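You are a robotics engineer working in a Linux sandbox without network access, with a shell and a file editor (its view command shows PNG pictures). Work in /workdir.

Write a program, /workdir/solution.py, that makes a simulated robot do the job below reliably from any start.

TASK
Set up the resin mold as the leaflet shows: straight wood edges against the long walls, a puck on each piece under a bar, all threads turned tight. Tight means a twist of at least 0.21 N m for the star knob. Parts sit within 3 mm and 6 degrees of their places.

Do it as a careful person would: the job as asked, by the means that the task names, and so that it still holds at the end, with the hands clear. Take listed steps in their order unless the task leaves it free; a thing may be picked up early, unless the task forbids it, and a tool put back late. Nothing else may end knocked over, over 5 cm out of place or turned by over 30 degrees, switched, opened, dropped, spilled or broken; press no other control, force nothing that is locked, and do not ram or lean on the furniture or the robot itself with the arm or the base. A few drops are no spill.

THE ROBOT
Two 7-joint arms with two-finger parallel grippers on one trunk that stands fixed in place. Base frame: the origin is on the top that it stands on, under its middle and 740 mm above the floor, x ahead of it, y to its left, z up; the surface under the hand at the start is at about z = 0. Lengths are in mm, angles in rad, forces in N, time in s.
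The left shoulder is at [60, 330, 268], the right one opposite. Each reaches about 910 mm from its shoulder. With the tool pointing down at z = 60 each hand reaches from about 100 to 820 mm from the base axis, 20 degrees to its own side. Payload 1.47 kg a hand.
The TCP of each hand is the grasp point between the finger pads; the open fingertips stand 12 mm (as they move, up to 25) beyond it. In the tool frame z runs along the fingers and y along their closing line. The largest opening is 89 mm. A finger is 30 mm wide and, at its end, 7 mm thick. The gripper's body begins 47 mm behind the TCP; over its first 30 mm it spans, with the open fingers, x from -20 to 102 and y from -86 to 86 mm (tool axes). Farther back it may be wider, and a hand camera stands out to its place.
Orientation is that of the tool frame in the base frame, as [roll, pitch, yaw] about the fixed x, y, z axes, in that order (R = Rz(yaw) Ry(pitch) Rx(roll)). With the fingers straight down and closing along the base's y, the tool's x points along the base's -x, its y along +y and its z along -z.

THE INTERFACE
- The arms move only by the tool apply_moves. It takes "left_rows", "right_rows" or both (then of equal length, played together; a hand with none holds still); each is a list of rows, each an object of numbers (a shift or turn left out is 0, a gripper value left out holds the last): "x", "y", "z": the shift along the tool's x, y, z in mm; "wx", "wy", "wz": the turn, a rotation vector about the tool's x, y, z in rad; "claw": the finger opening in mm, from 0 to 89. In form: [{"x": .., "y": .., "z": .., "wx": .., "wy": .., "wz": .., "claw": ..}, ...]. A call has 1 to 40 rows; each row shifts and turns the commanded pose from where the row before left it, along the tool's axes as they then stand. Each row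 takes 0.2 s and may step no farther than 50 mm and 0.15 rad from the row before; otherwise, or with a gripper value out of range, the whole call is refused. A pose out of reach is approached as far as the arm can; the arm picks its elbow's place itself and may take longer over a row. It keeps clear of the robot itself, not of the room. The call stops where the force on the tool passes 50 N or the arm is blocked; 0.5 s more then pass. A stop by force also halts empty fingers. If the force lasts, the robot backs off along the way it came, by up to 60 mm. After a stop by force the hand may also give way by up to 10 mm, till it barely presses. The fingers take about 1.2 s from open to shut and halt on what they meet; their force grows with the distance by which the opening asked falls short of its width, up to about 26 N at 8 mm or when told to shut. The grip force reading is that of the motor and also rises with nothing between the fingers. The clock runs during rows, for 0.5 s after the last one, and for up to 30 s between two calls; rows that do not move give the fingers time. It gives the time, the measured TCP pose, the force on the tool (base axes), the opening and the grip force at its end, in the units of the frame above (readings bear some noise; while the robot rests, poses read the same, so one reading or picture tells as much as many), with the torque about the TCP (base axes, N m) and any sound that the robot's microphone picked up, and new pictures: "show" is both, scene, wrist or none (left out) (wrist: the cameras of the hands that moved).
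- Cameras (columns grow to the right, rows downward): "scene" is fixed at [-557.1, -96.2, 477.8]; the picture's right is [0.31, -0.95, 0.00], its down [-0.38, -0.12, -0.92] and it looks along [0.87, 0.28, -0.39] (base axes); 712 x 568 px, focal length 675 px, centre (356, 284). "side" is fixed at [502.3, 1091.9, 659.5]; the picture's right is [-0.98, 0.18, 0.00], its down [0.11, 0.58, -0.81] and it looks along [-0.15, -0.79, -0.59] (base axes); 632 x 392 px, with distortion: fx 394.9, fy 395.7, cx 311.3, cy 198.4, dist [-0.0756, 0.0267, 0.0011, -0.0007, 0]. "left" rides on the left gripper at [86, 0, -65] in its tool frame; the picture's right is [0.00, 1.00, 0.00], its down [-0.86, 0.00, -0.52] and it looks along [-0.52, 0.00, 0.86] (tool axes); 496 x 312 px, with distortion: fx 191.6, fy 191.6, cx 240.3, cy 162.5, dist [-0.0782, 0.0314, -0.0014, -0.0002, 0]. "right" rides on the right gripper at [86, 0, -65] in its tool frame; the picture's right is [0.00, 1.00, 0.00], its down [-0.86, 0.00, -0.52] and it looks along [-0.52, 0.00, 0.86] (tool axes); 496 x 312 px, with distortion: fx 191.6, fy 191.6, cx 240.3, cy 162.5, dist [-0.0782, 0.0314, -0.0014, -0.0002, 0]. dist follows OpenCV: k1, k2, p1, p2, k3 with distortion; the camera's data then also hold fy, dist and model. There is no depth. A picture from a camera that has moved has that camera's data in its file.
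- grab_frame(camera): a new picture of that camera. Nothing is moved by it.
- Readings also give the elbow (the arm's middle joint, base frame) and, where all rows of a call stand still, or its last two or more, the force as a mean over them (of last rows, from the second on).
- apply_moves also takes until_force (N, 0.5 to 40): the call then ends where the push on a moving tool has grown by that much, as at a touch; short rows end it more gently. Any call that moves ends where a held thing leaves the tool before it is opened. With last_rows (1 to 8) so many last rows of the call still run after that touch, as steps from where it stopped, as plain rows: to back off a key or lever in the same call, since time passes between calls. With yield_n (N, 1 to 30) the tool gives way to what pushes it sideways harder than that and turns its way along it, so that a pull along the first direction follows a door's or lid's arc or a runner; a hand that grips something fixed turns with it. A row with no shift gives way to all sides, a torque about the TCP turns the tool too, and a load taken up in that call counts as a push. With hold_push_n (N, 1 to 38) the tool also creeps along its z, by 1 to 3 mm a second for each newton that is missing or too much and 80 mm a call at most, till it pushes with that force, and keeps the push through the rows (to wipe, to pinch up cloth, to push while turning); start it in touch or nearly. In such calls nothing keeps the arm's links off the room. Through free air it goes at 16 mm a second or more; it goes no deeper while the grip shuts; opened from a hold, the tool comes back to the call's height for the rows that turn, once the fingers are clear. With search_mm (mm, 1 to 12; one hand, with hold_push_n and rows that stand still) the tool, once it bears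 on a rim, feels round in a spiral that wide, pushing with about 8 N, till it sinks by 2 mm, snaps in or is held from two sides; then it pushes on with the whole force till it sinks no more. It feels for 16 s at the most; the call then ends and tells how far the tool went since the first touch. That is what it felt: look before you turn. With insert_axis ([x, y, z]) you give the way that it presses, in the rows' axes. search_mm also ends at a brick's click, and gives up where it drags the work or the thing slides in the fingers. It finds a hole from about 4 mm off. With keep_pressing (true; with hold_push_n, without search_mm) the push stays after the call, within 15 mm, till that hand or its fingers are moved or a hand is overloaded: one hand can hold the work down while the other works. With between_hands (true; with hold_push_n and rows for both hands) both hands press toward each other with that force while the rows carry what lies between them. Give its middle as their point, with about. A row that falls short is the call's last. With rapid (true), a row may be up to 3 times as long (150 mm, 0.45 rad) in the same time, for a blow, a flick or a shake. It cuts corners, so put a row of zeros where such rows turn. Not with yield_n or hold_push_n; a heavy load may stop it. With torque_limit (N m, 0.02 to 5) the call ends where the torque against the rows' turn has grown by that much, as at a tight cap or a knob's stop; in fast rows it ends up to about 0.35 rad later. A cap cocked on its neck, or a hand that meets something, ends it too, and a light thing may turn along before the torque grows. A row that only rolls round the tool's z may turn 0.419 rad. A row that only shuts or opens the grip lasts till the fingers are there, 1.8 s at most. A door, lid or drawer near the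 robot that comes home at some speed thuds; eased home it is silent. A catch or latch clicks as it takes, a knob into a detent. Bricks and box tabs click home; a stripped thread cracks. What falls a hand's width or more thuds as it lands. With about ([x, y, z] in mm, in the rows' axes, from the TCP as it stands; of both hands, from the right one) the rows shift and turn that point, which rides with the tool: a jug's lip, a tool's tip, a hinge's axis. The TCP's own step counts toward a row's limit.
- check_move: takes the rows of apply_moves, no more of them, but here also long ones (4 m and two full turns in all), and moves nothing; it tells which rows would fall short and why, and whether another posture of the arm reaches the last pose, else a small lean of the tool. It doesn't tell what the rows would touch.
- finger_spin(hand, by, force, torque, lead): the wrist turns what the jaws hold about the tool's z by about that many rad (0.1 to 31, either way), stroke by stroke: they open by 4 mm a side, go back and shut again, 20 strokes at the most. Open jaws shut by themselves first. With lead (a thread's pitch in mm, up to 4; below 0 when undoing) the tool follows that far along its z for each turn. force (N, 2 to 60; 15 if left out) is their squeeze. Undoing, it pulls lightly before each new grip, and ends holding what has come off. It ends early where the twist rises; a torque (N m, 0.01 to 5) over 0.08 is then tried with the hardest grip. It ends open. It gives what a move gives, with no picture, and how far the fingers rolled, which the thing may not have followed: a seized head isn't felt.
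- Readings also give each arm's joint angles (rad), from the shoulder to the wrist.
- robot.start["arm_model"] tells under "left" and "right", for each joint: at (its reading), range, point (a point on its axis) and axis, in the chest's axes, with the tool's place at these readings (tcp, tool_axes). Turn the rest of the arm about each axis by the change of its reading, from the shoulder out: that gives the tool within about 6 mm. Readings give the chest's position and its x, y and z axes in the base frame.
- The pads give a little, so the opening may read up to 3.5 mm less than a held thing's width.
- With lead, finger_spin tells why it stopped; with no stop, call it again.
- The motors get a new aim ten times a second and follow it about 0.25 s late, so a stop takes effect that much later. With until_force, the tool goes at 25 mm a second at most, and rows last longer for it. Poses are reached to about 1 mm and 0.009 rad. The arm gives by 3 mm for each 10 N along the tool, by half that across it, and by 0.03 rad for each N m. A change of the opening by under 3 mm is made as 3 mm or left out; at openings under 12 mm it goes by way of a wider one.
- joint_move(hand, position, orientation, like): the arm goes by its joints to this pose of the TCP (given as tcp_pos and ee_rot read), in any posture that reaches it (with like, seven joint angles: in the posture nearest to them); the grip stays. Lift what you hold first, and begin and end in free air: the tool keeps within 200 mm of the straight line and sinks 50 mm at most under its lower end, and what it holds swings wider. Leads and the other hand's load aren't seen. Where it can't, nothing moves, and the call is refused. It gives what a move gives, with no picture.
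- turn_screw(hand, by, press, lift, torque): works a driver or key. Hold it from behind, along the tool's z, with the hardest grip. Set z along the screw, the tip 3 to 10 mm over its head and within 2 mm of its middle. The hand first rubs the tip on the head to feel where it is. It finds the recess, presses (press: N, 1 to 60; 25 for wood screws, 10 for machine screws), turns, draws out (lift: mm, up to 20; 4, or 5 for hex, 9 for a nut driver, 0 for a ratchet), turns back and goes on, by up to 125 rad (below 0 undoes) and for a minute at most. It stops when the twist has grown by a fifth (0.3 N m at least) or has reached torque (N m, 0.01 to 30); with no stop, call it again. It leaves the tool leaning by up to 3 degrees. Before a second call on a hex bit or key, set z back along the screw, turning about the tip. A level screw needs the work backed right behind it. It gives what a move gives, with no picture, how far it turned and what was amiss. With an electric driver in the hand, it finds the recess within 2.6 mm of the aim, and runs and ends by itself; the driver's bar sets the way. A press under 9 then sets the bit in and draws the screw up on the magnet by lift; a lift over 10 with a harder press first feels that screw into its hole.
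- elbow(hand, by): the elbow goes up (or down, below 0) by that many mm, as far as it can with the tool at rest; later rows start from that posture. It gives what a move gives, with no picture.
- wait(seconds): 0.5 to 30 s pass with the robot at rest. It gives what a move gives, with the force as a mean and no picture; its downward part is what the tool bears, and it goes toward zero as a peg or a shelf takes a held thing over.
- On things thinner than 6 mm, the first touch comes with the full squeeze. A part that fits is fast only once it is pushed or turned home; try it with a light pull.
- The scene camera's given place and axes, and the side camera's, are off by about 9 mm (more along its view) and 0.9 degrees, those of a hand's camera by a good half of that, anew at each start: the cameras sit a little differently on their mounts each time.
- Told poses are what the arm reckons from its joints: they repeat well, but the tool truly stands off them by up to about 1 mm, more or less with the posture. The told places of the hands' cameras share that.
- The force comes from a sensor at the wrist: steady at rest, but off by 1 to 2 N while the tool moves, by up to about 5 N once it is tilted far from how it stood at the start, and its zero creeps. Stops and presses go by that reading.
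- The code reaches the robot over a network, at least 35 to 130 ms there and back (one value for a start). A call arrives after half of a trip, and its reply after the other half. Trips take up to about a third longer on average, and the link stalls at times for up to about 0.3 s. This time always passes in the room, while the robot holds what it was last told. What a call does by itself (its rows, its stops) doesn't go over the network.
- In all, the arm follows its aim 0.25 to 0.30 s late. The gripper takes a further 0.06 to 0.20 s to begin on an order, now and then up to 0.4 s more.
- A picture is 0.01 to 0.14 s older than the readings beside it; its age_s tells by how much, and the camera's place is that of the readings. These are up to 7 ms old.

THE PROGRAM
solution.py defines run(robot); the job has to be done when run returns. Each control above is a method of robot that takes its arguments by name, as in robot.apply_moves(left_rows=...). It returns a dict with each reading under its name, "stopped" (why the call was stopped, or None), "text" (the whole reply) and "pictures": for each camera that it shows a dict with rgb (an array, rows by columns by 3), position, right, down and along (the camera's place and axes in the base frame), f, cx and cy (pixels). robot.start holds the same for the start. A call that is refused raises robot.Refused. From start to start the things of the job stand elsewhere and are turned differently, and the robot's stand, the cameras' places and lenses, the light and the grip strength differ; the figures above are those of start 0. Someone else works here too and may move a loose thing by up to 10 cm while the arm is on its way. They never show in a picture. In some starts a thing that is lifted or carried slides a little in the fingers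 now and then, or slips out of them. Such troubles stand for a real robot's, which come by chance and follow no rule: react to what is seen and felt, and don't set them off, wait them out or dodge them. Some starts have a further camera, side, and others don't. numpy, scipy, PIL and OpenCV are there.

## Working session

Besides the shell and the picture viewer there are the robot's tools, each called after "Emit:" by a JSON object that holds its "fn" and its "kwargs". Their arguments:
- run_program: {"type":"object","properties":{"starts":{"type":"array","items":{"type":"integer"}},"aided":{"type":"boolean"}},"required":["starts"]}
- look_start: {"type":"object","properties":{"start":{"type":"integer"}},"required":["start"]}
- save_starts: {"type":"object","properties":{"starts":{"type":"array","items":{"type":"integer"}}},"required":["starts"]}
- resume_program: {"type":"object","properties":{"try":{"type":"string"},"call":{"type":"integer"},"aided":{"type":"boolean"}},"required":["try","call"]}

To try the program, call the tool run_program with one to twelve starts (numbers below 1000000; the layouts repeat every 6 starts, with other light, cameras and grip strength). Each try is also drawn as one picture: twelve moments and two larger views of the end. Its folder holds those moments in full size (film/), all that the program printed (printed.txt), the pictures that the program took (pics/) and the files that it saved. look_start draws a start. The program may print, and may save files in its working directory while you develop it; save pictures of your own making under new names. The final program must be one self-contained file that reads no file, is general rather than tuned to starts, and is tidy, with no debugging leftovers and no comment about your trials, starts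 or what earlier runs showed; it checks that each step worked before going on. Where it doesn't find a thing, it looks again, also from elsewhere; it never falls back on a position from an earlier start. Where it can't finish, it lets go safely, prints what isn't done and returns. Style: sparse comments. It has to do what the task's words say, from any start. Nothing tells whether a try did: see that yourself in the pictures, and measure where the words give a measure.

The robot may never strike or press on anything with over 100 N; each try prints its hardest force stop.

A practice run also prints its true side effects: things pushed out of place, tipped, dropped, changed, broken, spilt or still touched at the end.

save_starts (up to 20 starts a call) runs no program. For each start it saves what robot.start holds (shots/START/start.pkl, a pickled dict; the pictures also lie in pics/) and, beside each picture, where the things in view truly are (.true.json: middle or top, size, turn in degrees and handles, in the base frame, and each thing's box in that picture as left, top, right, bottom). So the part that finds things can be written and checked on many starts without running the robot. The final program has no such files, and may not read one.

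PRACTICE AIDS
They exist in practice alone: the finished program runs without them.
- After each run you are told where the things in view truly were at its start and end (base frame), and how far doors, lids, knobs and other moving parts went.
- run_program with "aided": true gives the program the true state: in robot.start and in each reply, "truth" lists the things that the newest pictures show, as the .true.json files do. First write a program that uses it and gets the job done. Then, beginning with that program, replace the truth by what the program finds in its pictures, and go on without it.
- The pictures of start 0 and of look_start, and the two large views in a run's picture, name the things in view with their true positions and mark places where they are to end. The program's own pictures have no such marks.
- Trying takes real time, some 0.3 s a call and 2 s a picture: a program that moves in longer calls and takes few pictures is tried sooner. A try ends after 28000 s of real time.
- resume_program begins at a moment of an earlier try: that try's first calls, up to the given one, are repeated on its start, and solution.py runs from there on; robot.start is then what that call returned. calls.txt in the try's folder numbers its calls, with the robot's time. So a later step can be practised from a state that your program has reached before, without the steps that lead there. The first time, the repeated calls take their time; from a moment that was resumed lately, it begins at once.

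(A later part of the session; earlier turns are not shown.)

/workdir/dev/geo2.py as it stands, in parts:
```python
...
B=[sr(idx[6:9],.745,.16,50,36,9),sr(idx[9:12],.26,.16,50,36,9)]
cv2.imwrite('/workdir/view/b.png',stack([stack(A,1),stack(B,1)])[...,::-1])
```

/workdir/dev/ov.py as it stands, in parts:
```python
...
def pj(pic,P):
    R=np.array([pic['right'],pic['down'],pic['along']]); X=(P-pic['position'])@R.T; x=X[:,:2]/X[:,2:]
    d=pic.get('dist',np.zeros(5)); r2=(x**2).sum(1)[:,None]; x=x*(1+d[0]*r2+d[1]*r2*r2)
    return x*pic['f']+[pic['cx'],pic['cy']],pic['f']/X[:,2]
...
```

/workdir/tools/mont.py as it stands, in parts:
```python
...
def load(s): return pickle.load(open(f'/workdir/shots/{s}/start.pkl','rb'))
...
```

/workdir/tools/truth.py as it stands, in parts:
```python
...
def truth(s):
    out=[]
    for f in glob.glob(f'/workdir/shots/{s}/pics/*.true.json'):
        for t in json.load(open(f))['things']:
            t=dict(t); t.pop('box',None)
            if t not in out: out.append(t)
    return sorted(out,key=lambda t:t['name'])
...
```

Emit:
{"fn": "run_program", "kwargs": {"starts": [0]}}

```text
start 0: the program ran to its end; ended at 21 s after 53 calls; force stops 0; side effects: none; picture: runs/006_start0/film.png
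truly, at the start (base frame, mm): mold base middle [388.0, 201.0, 40.0], turned -129.0 degrees; long wall middle [524.0, 534.0, 20.0], turned -112.0 degrees; long wall middle [573.0, 453.0, 20.0], turned -135.0 degrees; cross wall middle [576.0, 360.0, 20.0], turned -60.0 degrees; cross wall middle [615.0, 318.0, 20.0], turned -57.0 degrees; cross wall middle [772.0, 396.0, 20.0], turned -14.0 degrees; walnut piece middle [139.0, 281.0, 12.0], turned -133.0 degrees; red puck middle [289.0, -127.0, 8.0], turned -123.0 degrees; walnut piece middle [80.0, 147.0, 12.0], turned -121.0 degrees; red puck middle [46.0, -141.0, 8.0], turned -111.0 degrees; maple piece middle [186.0, 60.0, 12.0], turned -142.0 degrees; red puck middle [228.0, -180.0, 8.0], turned -120.0 degrees; maple piece middle [89.0, -43.0, 12.0], turned -138.0 degrees; red puck middle [306.0, -202.0, 8.0], turned -142.0 degrees; clamp bar middle [237.0, -8.0, 5.0], turned -51.0 degrees; clamp bar middle [273.0, -42.0, 5.0], turned -45.0 degrees
truly, at the end (base frame, mm): mold base middle [388.0, 201.0, 40.0], turned -129.0 degrees; long wall middle [524.0, 534.0, 20.0], turned -112.0 degrees; long wall middle [573.0, 453.0, 20.0], turned -135.0 degrees; cross wall middle [576.0, 360.0, 20.0], turned -60.0 degrees; cross wall middle [615.0, 318.0, 20.0], turned -57.0 degrees; cross wall middle [772.0, 396.0, 20.0], turned -14.0 degrees; walnut piece middle [139.0, 281.0, 12.0], turned -133.0 degrees; red puck middle [289.0, -127.0, 8.0], turned -123.0 degrees; walnut piece middle [80.0, 147.0, 12.0], turned -121.0 degrees; red puck middle [46.0, -141.0, 8.0], turned -111.0 degrees; maple piece middle [186.0, 60.0, 12.0], turned -142.0 degrees; red puck middle [228.0, -180.0, 8.0], turned -120.0 degrees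; maple piece middle [89.0, -43.0, 12.0], turned -138.0 degrees; red puck middle [306.0, -202.0, 8.0], turned -142.0 degrees; clamp bar middle [237.0, -8.0, 5.0], turned -51.0 degrees; clamp bar middle [273.0, -42.0, 5.0], turned -45.0 degrees
ort by 177.0 mm and 0.0 rad; no clear posture reaches the last pose from here)
w45 other base yaw45 0.30s right hand would fall short: row 2 (row 2: the arm would meet the other arm; short by 159.0 mm and 0.0 rad; no clear posture reaches the last pose from here)
w45 own base yaw45 0.26s right hand would fall short: row 2 (row 2: joint 4 at its end (1 is at the shoulder); short by 177.0 mm and 0.0 rad; no clear posture reaches the last pose from here)
w45 other base yaw135 0.30s right hand would fall short: row 2 (row 2: the arm would meet the robot's body; short by 177.0 mm and 0.0 rad; no clear posture reaches the last pose from here)
w45 own base yaw135 0.26s right hand would fall short: row 2 (row 2: joint 4 at its end (1 is at the shoulder); short by 177.0 mm and 0.0 rad; no clear posture reaches the last pose from here)
w45 other base yaw180 0.36s right hand would fall short: row 2 (row 2: the arm would meet the other arm; short by 159.0 mm and 0.0 rad; no clear posture reaches the last pose from here)
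w45 own base yaw180 0.33s right hand would fall short: row 2 (row 2: joint 4 at its end (1 is at the shoulder); short by 177.0 mm and 0.0 rad; no clear posture reaches the last pose from here)
far 0.49s right hand would fall short: row 2 (row 2: the arm is stretched; short by 116.0 mm and 0.0 rad; no clear posture reaches the last pose from here)
behind pole 0.33s right hand would fall short: row 2 (row 2: the arm would meet the other arm; short by 165.0 mm and 0.0 rad; no clear posture reaches the last pose from here; it does with the tool turned by [0.192, -0.192, 0.0] rad about the base axes)
table 0.09s every row is in reach
go [330. -30. 120.]
right t 16.2 p [329.7 -29.4 119.3] rot [-3.14, 0.005, 1.573] F [-0.3, 0.4, 0.2] T [-0.05, -0.03, 0.01] w 45.2 0.0 q [0.529, -0.052, 0.311, 2.438, 0.019, 0.757, -0.747] stop None real 0.7
go [380. 330. 330.]
left t 18.0 p [379.5 329.3 329.8] rot [-3.138, -0.004, 1.045] F [0.3, -0.1, 0.1] T [-0.01, 0.03, 0.0] w 88.7 0.1 q [-0.307, -0.56, 0.232, 2.246, 0.12, 1.445, 0.922] stop None real 1.0
go [395.18 261.4  497.33]
left t 19.9 p [395.2 263.8 499.2] rot [3.137, 0.763, 1.215] F [-0.2, -0.1, 0.0] T [0.0, -0.05, -0.01] w 88.7 0.1 q [-0.321, -0.147, 0.019, 1.555, 0.709, 2.128, 1.178] stop None real 1.1
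left t 20.9 p [395.2 263.6 498.2] rot [3.138, 0.766, 1.217] F [-0.4, 0.0, 0.0] T [0.0, -0.07, 0.0] w 88.7 0.0 q [-0.321, -0.145, 0.017, 1.557, 0.71, 2.129, 1.178] stop None real 0.6
NO POSTURE [482.6   18.52 574.6 ]
```

```bash
cd /workdir; grep -vE "^(go|left t|right t)" runs/006_start0/printed.txt | sed -e 's/right hand would fall short://' | cut -c1-260
```

```text
w89 front yaw0 z30 0.37s  row 2 (row 2: the arm would meet the robot's body; short by 71.0 mm and 0.0 rad; no clear posture reaches the last pose from here)
w89 side yaw0 z30 0.31s  row 3 (row 3: the arm would meet the robot's body; short by 119.0 mm and 0.0 rad; no clear posture reaches the last pose from here)
w89 front yaw0 z150 0.37s  row 2 (row 2: the arm would meet the robot's body; short by 40.0 mm and 0.0 rad; no clear posture reaches the last pose from here; it does with the tool turned by [-0.367, 0.367, 0.0] rad about the base axes)
w89 side yaw0 z150 0.42s  row 3 (row 3: the arm would meet the robot's body; short by 86.0 mm and 0.0 rad; no clear posture reaches the last pose from here; it does with the tool turned by [-0.367, 0.367, 0.0] rad about the base axes)
w89 front yaw90 z30 0.30s  row 2 (row 2: the arm would meet the robot's body; short by 118.0 mm and 0.0 rad; no clear posture reaches the last pose from here)
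w89 side yaw90 z30 0.25s  row 3 (row 3: the arm would meet the robot's body; short by 130.0 mm and 0.0 rad; no clear posture reaches the last pose from here)
w89 front yaw90 z150 0.27s  row 2 (row 2: the arm would meet the robot's body; short by 76.0 mm and 0.0 rad; no clear posture reaches the last pose from here)
w89 side yaw90 z150 0.29s  row 3 (row 3: the arm would meet the robot's body; short by 104.0 mm and 0.0 rad; no clear posture reaches the last pose from here)
w89 front yaw180 z30 0.37s  row 2 (row 2: the arm would meet the robot's body; short by 124.0 mm and 0.0 rad; no clear posture reaches the last pose from here)
w89 side yaw180 z30 0.35s  row 3 (row 3: the arm would meet the robot's body; short by 119.0 mm and 0.0 rad; no clear posture reaches the last pose from here)
w89 front yaw180 z150 0.37s  row 2 (row 2: the arm would meet the robot's body; short by 93.0 mm and 0.0 rad; no clear posture reaches the last pose from here; it does with the tool turned by [-0.367, 0.367, 0.0] rad about the base axes)
w89 side yaw180 z150 0.45s  row 3 (row 3: the arm would meet the robot's body; short by 86.0 mm and 0.0 rad; no clear posture reaches the last pose from here; it does with the tool turned by [-0.367, 0.367, 0.0] rad about the base axes)
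w89 other base yaw0 0.34s  row 2 (row 2: the arm would meet the other arm; short by 158.0 mm and 0.0 rad; no clear posture reaches the last pose from here)
w89 own base yaw0 0.32s  row 2 (row 2: the arm would meet the robot's body; short by 187.0 mm and 0.0 rad; no clear posture reaches the last pose from here)
w89 other base yaw45 0.30s  row 2 (row 2: the arm would meet the other arm; short by 162.0 mm and 0.0 rad; no clear posture reaches the last pose from here)
w89 own base yaw45 0.24s  row 2 (row 2: joint 4 at its end (1 is at the shoulder); short by 175.0 mm and 0.0 rad; no clear posture reaches the last pose from here)
w89 other base yaw135 0.31s  row 2 (row 2: the arm would meet the robot's body; short by 177.0 mm and 0.0 rad; no clear posture reaches the last pose from here)
w89 own base yaw135 0.25s  row 2 (row 2: joint 4 at its end (1 is at the shoulder); short by 175.0 mm and 0.0 rad; no clear posture reaches the last pose from here)
w89 other base yaw180 0.34s  row 2 (row 2: the arm would meet the other arm; short by 158.0 mm and 0.0 rad; no clear posture reaches the last pose from here)
w89 own base yaw180 0.31s  row 2 (row 2: joint 4 at its end (1 is at the shoulder); short by 175.0 mm and 0.0 rad; no clear posture reaches the last pose from here)
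w45 front yaw0 z30 0.53s  row 2 (row 2: the arm would meet the robot's body; short by 73.0 mm and 0.0 rad; no clear posture reaches the last pose from here)
w45 side yaw0 z30 0.31s  row 3 (row 3: the arm would meet the robot's body; short by 106.0 mm and 0.0 rad; no clear posture reaches the last pose from here)
w45 front yaw0 z150 0.36s  row 2 (row 2: the arm would meet the robot's body; short by 41.0 mm and 0.0 rad; no clear posture reaches the last pose from here; it does with the tool turned by [0.0, 0.524, 0.0] rad about the base axes)
w45 side yaw0 z150 0.43s  row 3 (row 3: the arm would meet the robot's body; short by 76.0 mm and 0.0 rad; no clear posture reaches the last pose from here; it does with the tool turned by [0.0, 0.524, 0.0] rad about the base axes)
w45 front yaw90 z30 0.30s  row 2 (row 2: the arm would meet the robot's body; short by 106.0 mm and 0.0 rad; no clear posture reaches the last pose from here)
w45 side yaw90 z30 0.24s  row 3 (row 3: the arm would meet the robot's body; short by 129.0 mm and 0.0 rad; no clear posture reaches the last pose from here)
w45 front yaw90 z150 0.29s  row 2 (row 2: the arm would meet the robot's body; short by 66.0 mm and 0.0 rad; no clear posture reaches the last pose from here)
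w45 side yaw90 z150 0.31s  row 3 (row 3: the arm would meet the robot's body; short by 105.0 mm and 0.0 rad; no clear posture reaches the last pose from here)
w45 front yaw180 z30 0.38s  row 2 (row 2: the arm would meet the robot's body; short by 124.0 mm and 0.0 rad; no clear posture reaches the last pose from here)
w45 side yaw180 z30 0.35s  row 3 (row 3: the arm would meet the robot's body; short by 106.0 mm and 0.0 rad; no clear posture reaches the last pose from here)
w45 front yaw180 z150 0.39s  row 2 (row 2: the arm would meet the robot's body; short by 94.0 mm and 0.0 rad; no clear posture reaches the last pose from here)
w45 side yaw180 z150 0.45s  row 3 (row 3: the arm would meet the robot's body; short by 76.0 mm and 0.0 rad; no clear posture reaches the last pose from here)
w45 other base yaw0 0.35s  row 2 (row 2: the arm would meet the other arm; short by 159.0 mm and 0.0 rad; no clear posture reaches the last pose from here)
w45 own base yaw0 0.31s  row 2 (row 2: joint 4 at its end (1 is at the shoulder); short by 177.0 mm and 0.0 rad; no clear posture reaches the last pose from here)
w45 other base yaw45 0.30s  row 2 (row 2: the arm would meet the other arm; short by 159.0 mm and 0.0 rad; no clear posture reaches the last pose from here)
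w45 own base yaw45 0.26s  row 2 (row 2: joint 4 at its end (1 is at the shoulder); short by 177.0 mm and 0.0 rad; no clear posture reaches the last pose from here)
w45 other base yaw135 0.30s  row 2 (row 2: the arm would meet the robot's body; short by 177.0 mm and 0.0 rad; no clear posture reaches the last pose from here)
w45 own base yaw135 0.26s  row 2 (row 2: joint 4 at its end (1 is at the shoulder); short by 177.0 mm and 0.0 rad; no clear posture reaches the last pose from here)
w45 other base yaw180 0.36s  row 2 (row 2: the arm would meet the other arm; short by 159.0 mm and 0.0 rad; no clear posture reaches the last pose from here)
w45 own base yaw180 0.33s  row 2 (row 2: joint 4 at its end (1 is at the shoulder); short by 177.0 mm and 0.0 rad; no clear posture reaches the last pose from here)
far 0.49s  row 2 (row 2: the arm is stretched; short by 116.0 mm and 0.0 rad; no clear posture reaches the last pose from here)
behind pole 0.33s  row 2 (row 2: the arm would meet the other arm; short by 165.0 mm and 0.0 rad; no clear posture reaches the last pose from here; it does with the tool turned by [0.192, -0.192, 0.0] rad about the base axes)
table 0.09s every row is in reach
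NO POSTURE [482.6   18.52 574.6 ]
```

Emit:
{"fn": "save_starts", "kwargs": {"starts": [12,13,14,15,16,17,18,19,20,21,22,23,24,25,26,27,28,29,30,31]}}

```text
shots/12: start.pkl, pics/000_scene.true.json, pics/000_right.true.json, pics/000_left.true.json, pics/000_side.true.json
shots/13: start.pkl, pics/000_scene.true.json, pics/000_right.true.json, pics/000_left.true.json, pics/000_side.true.json
shots/14: start.pkl, pics/000_scene.true.json, pics/000_right.true.json, pics/000_left.true.json, pics/000_side.true.json
shots/15: start.pkl, pics/000_scene.true.json, pics/000_right.true.json, pics/000_left.true.json, pics/000_side.true.json
shots/16: start.pkl, pics/000_scene.true.json, pics/000_right.true.json, pics/000_left.true.json, pics/000_side.true.json
shots/17: start.pkl, pics/000_scene.true.json, pics/000_right.true.json, pics/000_left.true.json, pics/000_side.true.json
shots/18: start.pkl, pics/000_scene.true.json, pics/000_right.true.json, pics/000_left.true.json, pics/000_side.true.json
shots/19: start.pkl, pics/000_scene.true.json, pics/000_right.true.json, pics/000_left.true.json, pics/000_side.true.json
shots/20: start.pkl, pics/000_scene.true.json, pics/000_right.true.json, pics/000_left.true.json, pics/000_side.true.json
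shots/21: start.pkl, pics/000_scene.true.json, pics/000_right.true.json, pics/000_left.true.json, pics/000_side.true.json
shots/22: start.pkl, pics/000_scene.true.json, pics/000_right.true.json, pics/000_left.true.json, pics/000_side.true.json
shots/23: start.pkl, pics/000_scene.true.json, pics/000_right.true.json, pics/000_left.true.json, pics/000_side.true.json
shots/24: start.pkl, pics/000_scene.true.json, pics/000_right.true.json, pics/000_left.true.json, pics/000_side.true.json
shots/25: start.pkl, pics/000_scene.true.json, pics/000_right.true.json, pics/000_left.true.json, pics/000_side.true.json
shots/26: start.pkl, pics/000_scene.true.json, pics/000_right.true.json, pics/000_left.true.json, pics/000_side.true.json
shots/27: start.pkl, pics/000_scene.true.json, pics/000_right.true.json, pics/000_left.true.json, pics/000_side.true.json
shots/28: start.pkl, pics/000_scene.true.json, pics/000_right.true.json, pics/000_left.true.json, pics/000_side.true.json
shots/29: start.pkl, pics/000_scene.true.json, pics/000_right.true.json, pics/000_left.true.json, pics/000_side.true.json
shots/30: start.pkl, pics/000_scene.true.json, pics/000_right.true.json, pics/000_left.true.json, pics/000_side.true.json
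shots/31: start.pkl, pics/000_scene.true.json, pics/000_right.true.json, pics/000_left.true.json, pics/000_side.true.json
```

Emit:
{"fn": "save_starts", "kwargs": {"starts": [32,33,34,35,36,37,38,39,40,41,42,43,44,45,46,47,48,49,50,51]}}

```text
shots/32: start.pkl, pics/000_scene.true.json, pics/000_right.true.json, pics/000_left.true.json, pics/000_side.true.json
shots/33: start.pkl, pics/000_scene.true.json, pics/000_right.true.json, pics/000_left.true.json, pics/000_side.true.json
shots/34: start.pkl, pics/000_scene.true.json, pics/000_right.true.json, pics/000_left.true.json, pics/000_side.true.json
shots/35: start.pkl, pics/000_scene.true.json, pics/000_right.true.json, pics/000_left.true.json, pics/000_side.true.json
shots/36: start.pkl, pics/000_scene.true.json, pics/000_right.true.json, pics/000_left.true.json, pics/000_side.true.json
shots/37: start.pkl, pics/000_scene.true.json, pics/000_right.true.json, pics/000_left.true.json, pics/000_side.true.json
shots/38: start.pkl, pics/000_scene.true.json, pics/000_right.true.json, pics/000_left.true.json, pics/000_side.true.json
shots/39: start.pkl, pics/000_scene.true.json, pics/000_right.true.json, pics/000_left.true.json, pics/000_side.true.json
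shots/40: start.pkl, pics/000_scene.true.json, pics/000_right.true.json, pics/000_left.true.json, pics/000_side.true.json
shots/41: start.pkl, pics/000_scene.true.json, pics/000_right.true.json, pics/000_left.true.json, pics/000_side.true.json
shots/42: start.pkl, pics/000_scene.true.json, pics/000_right.true.json, pics/000_left.true.json, pics/000_side.true.json
shots/43: start.pkl, pics/000_scene.true.json, pics/000_right.true.json, pics/000_left.true.json, pics/000_side.true.json
shots/44: start.pkl, pics/000_scene.true.json, pics/000_right.true.json, pics/000_left.true.json, pics/000_side.true.json
shots/45: start.pkl, pics/000_scene.true.json, pics/000_right.true.json, pics/000_left.true.json, pics/000_side.true.json
shots/46: start.pkl, pics/000_scene.true.json, pics/000_right.true.json, pics/000_left.true.json, pics/000_side.true.json
shots/47: start.pkl, pics/000_scene.true.json, pics/000_right.true.json, pics/000_left.true.json, pics/000_side.true.json
shots/48: start.pkl, pics/000_scene.true.json, pics/000_right.true.json, pics/000_left.true.json, pics/000_side.true.json
shots/49: start.pkl, pics/000_scene.true.json, pics/000_right.true.json, pics/000_left.true.json, pics/000_side.true.json
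shots/50: start.pkl, pics/000_scene.true.json, pics/000_right.true.json, pics/000_left.true.json, pics/000_side.true.json
shots/51: start.pkl, pics/000_scene.true.json, pics/000_right.true.json, pics/000_left.true.json, pics/000_side.true.json
```

```bash
cd /workdir
python3 - <<'E'
import pickle,cv2,numpy as np
rows=[]
for s in range(52):
    d=pickle.load(open(f'/workdir/shots/{s}/start.pkl','rb'))
    for h in ('left','right'):
        im=d['pictures'][h]['rgb']; f=im.astype(float)+1
        g=(f[...,1]>f[...,0]*1.06)&(f[...,1]>f[...,2]*1.04)&(f[...,1]>50)
        m=np.median(f[g],0); L=cv2.cvtColor(im,cv2.COLOR_RGB2GRAY).astype(float)
        er=cv2.erode(g.astype(np.uint8),np.ones((7,7)))>0
        noise=(L-cv2.GaussianBlur(L,(0,0),1.5))[er].std(); sharp=np.percentile(abs(cv2.Sobel(L,-1,1,0))/8,99.8)/np.percentile(L,90)
        rows.append((s,h,m[1],m[0]/m[1],m[2]/m[1],noise,sharp,(im.min(2)>250).mean(),im, 'side' in d['pictures'], d['pictures'][h]['f']))
A=np.array([r[2:8] for r in rows]); np.set_printoptions(precision=3,suppress=True)
print(np.percentile(A,[0,5,50,95,100],axis=0)); print(sum(r[9] for r in rows)/2,{r[10] for r in rows})
sel=[]
for k in range(6):
    o=np.argsort(A[:,k])
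    for i in ([o[0],o[-1]] if k in(0,1,2,4) else [o[-1],o[-2]]): sel.append(i)
ims=[]
for i in sel:
    im=rows[i][8].copy(); cv2.putText(im,f'{rows[i][0]} {rows[i][1]}',(4,14),0,.5,(255,0,0),1); ims.append(im)
cv2.imwrite('/workdir/view/a.png',np.vstack([np.hstack(ims[i:i+4]) for i in range(0,12,4)])[...,::-1])
P=np.array([[*pickle.load(open(f'/workdir/shots/{s}/start.pkl','rb'))['left_tcp_pos'],*pickle.load(open(f'/workdir/shots/{s}/start.pkl','rb'))['right_tcp_pos']] for s in range(52)])
print(P.min(0),P.max(0))
E
```

```text
[[ 99.      0.741   0.722   0.691   0.161   0.   ]
 [106.15    0.761   0.763   0.745   0.18    0.   ]
 [127.      0.811   0.804   1.242   0.242   0.   ]
 [154.7     0.847   0.854   2.063   0.33    0.   ]
 [179.      0.922   0.877   2.357   0.371   0.002]]
52.0 {191.6}
[ 230.8  -83.   233.8  331.4 -545.8  255.2] [486.  692.4 364.2 535.7  82.9 364. ]
```

View /workdir/view/a.png

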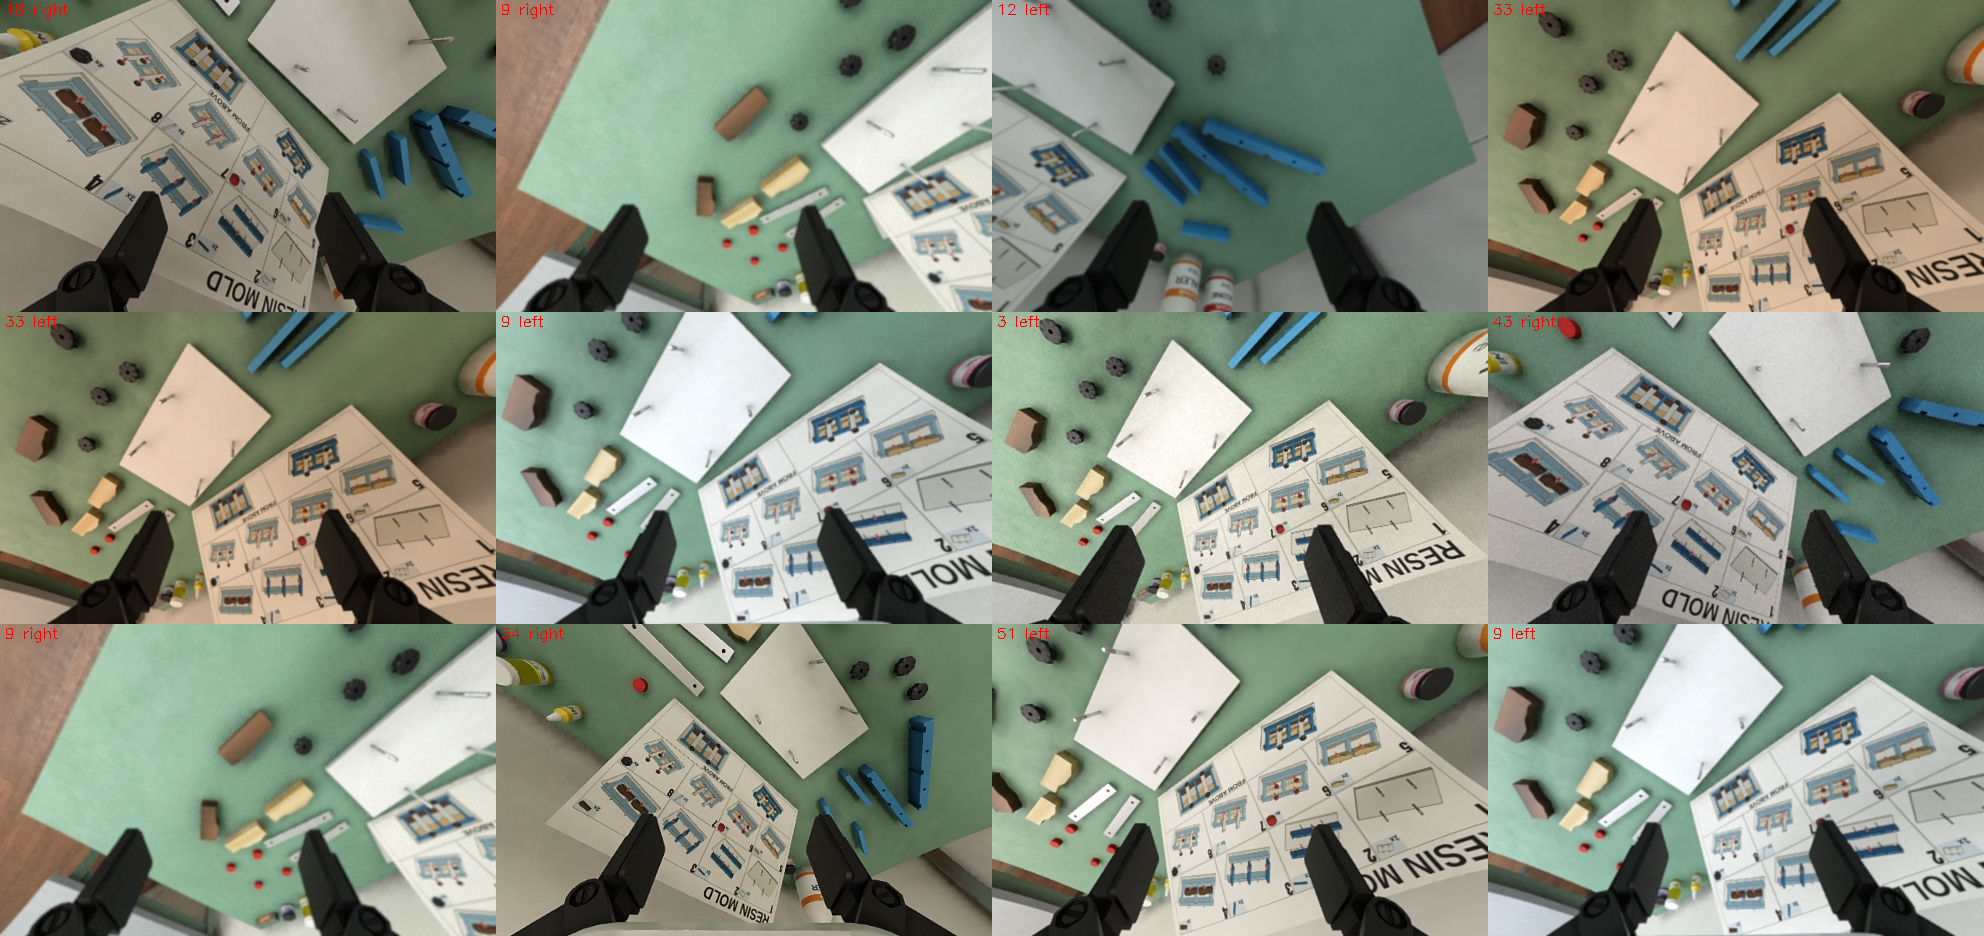

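```bash
cd /workdir; cat > dev/room.py <<'E'
import pickle,cv2,numpy as np,sys
sys.path.insert(0,'/workdir/tools'); from truth import truth
def pj(pic,P):
    R=np.array([pic['right'],pic['down'],pic['along']]); X=(P-pic['position'])@R.T; x=X[:,:2]/np.maximum(X[:,2:],1)
    d=pic.get('dist',np.zeros(5)); r2=np.minimum((x**2).sum(1)[:,None],4); x=x*(1+d[0]*r2+d[1]*r2*r2)
    return x*pic['f']+[pic['cx'],pic['cy']]
out=[]
X,Y=np.meshgrid(np.arange(-300,1200,2.5),np.arange(900,-900,-2.5)); P=np.c_[X.ravel(),Y.ravel(),0*X.ravel()]
for L in range(6):
    st=[]
    for s in range(L,52,6):
        d=pickle.load(open(f'/workdir/shots/{s}/start.pkl','rb'))
        for c in ('scene','side','left','right'):
            pic=d['pictures'][c]; u=pj(pic,P).astype(np.float32).reshape(*X.shape,2); f=pic['rgb'].astype(np.float32)
            g=((f[...,1]>f[...,0]*1.08)&(f[...,1]>f[...,2]*1.08)&(f[...,1]>40)).astype(np.float32)
            st.append(cv2.remap(g,u[...,0],u[...,1],1))
    im=np.dstack([np.clip(np.sum(st,0)/4,0,1)*k for k in (90,200,90)]).astype(np.uint8)
    T=lambda x,y:(int((x+300)/2.5),int((900-y)/2.5))
    for x in range(-200,1200,100):
        for y in range(-800,900,100): cv2.circle(im,T(x,y),1,(255,255,0) if x%500==0 or y%500==0 else (160,160,160),-1)
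    for x,y,r in ((60,330,63),(60,-330,63),(0,0,45)): cv2.circle(im,T(x,y),int(r/2.5),(255,255,255),1)
    for t in truth(L): cv2.polylines(im,[np.array([T(*p) for p in cv2.boxPoints((t['centre'][:2],t['size'][:2],t['yaw']))])],True,(255,80,80))
    out.append(im)
cv2.imwrite('/workdir/view/a.png',np.vstack([np.hstack(out[:3]),np.hstack(out[3:])])[...,::-1])
ims=[]
for s in range(52):
    d=pickle.load(open(f'/workdir/shots/{s}/start.pkl','rb')); p=d['pictures']['side']
    if p['position'][2]>900: ims.append(cv2.putText(p['rgb'].copy(),f"{s} {p['position'].round()}",(4,14),0,.5,(255,0,0),1))
print(len(ims)); ims=ims[:12]
cv2.imwrite('/workdir/view/b.png',cv2.resize(np.vstack([np.hstack(ims[i:i+4]) for i in range(0,12,4)]),None,fx=.75,fy=.75)[...,::-1])
E
python3 dev/room.py
```

```text
26
```

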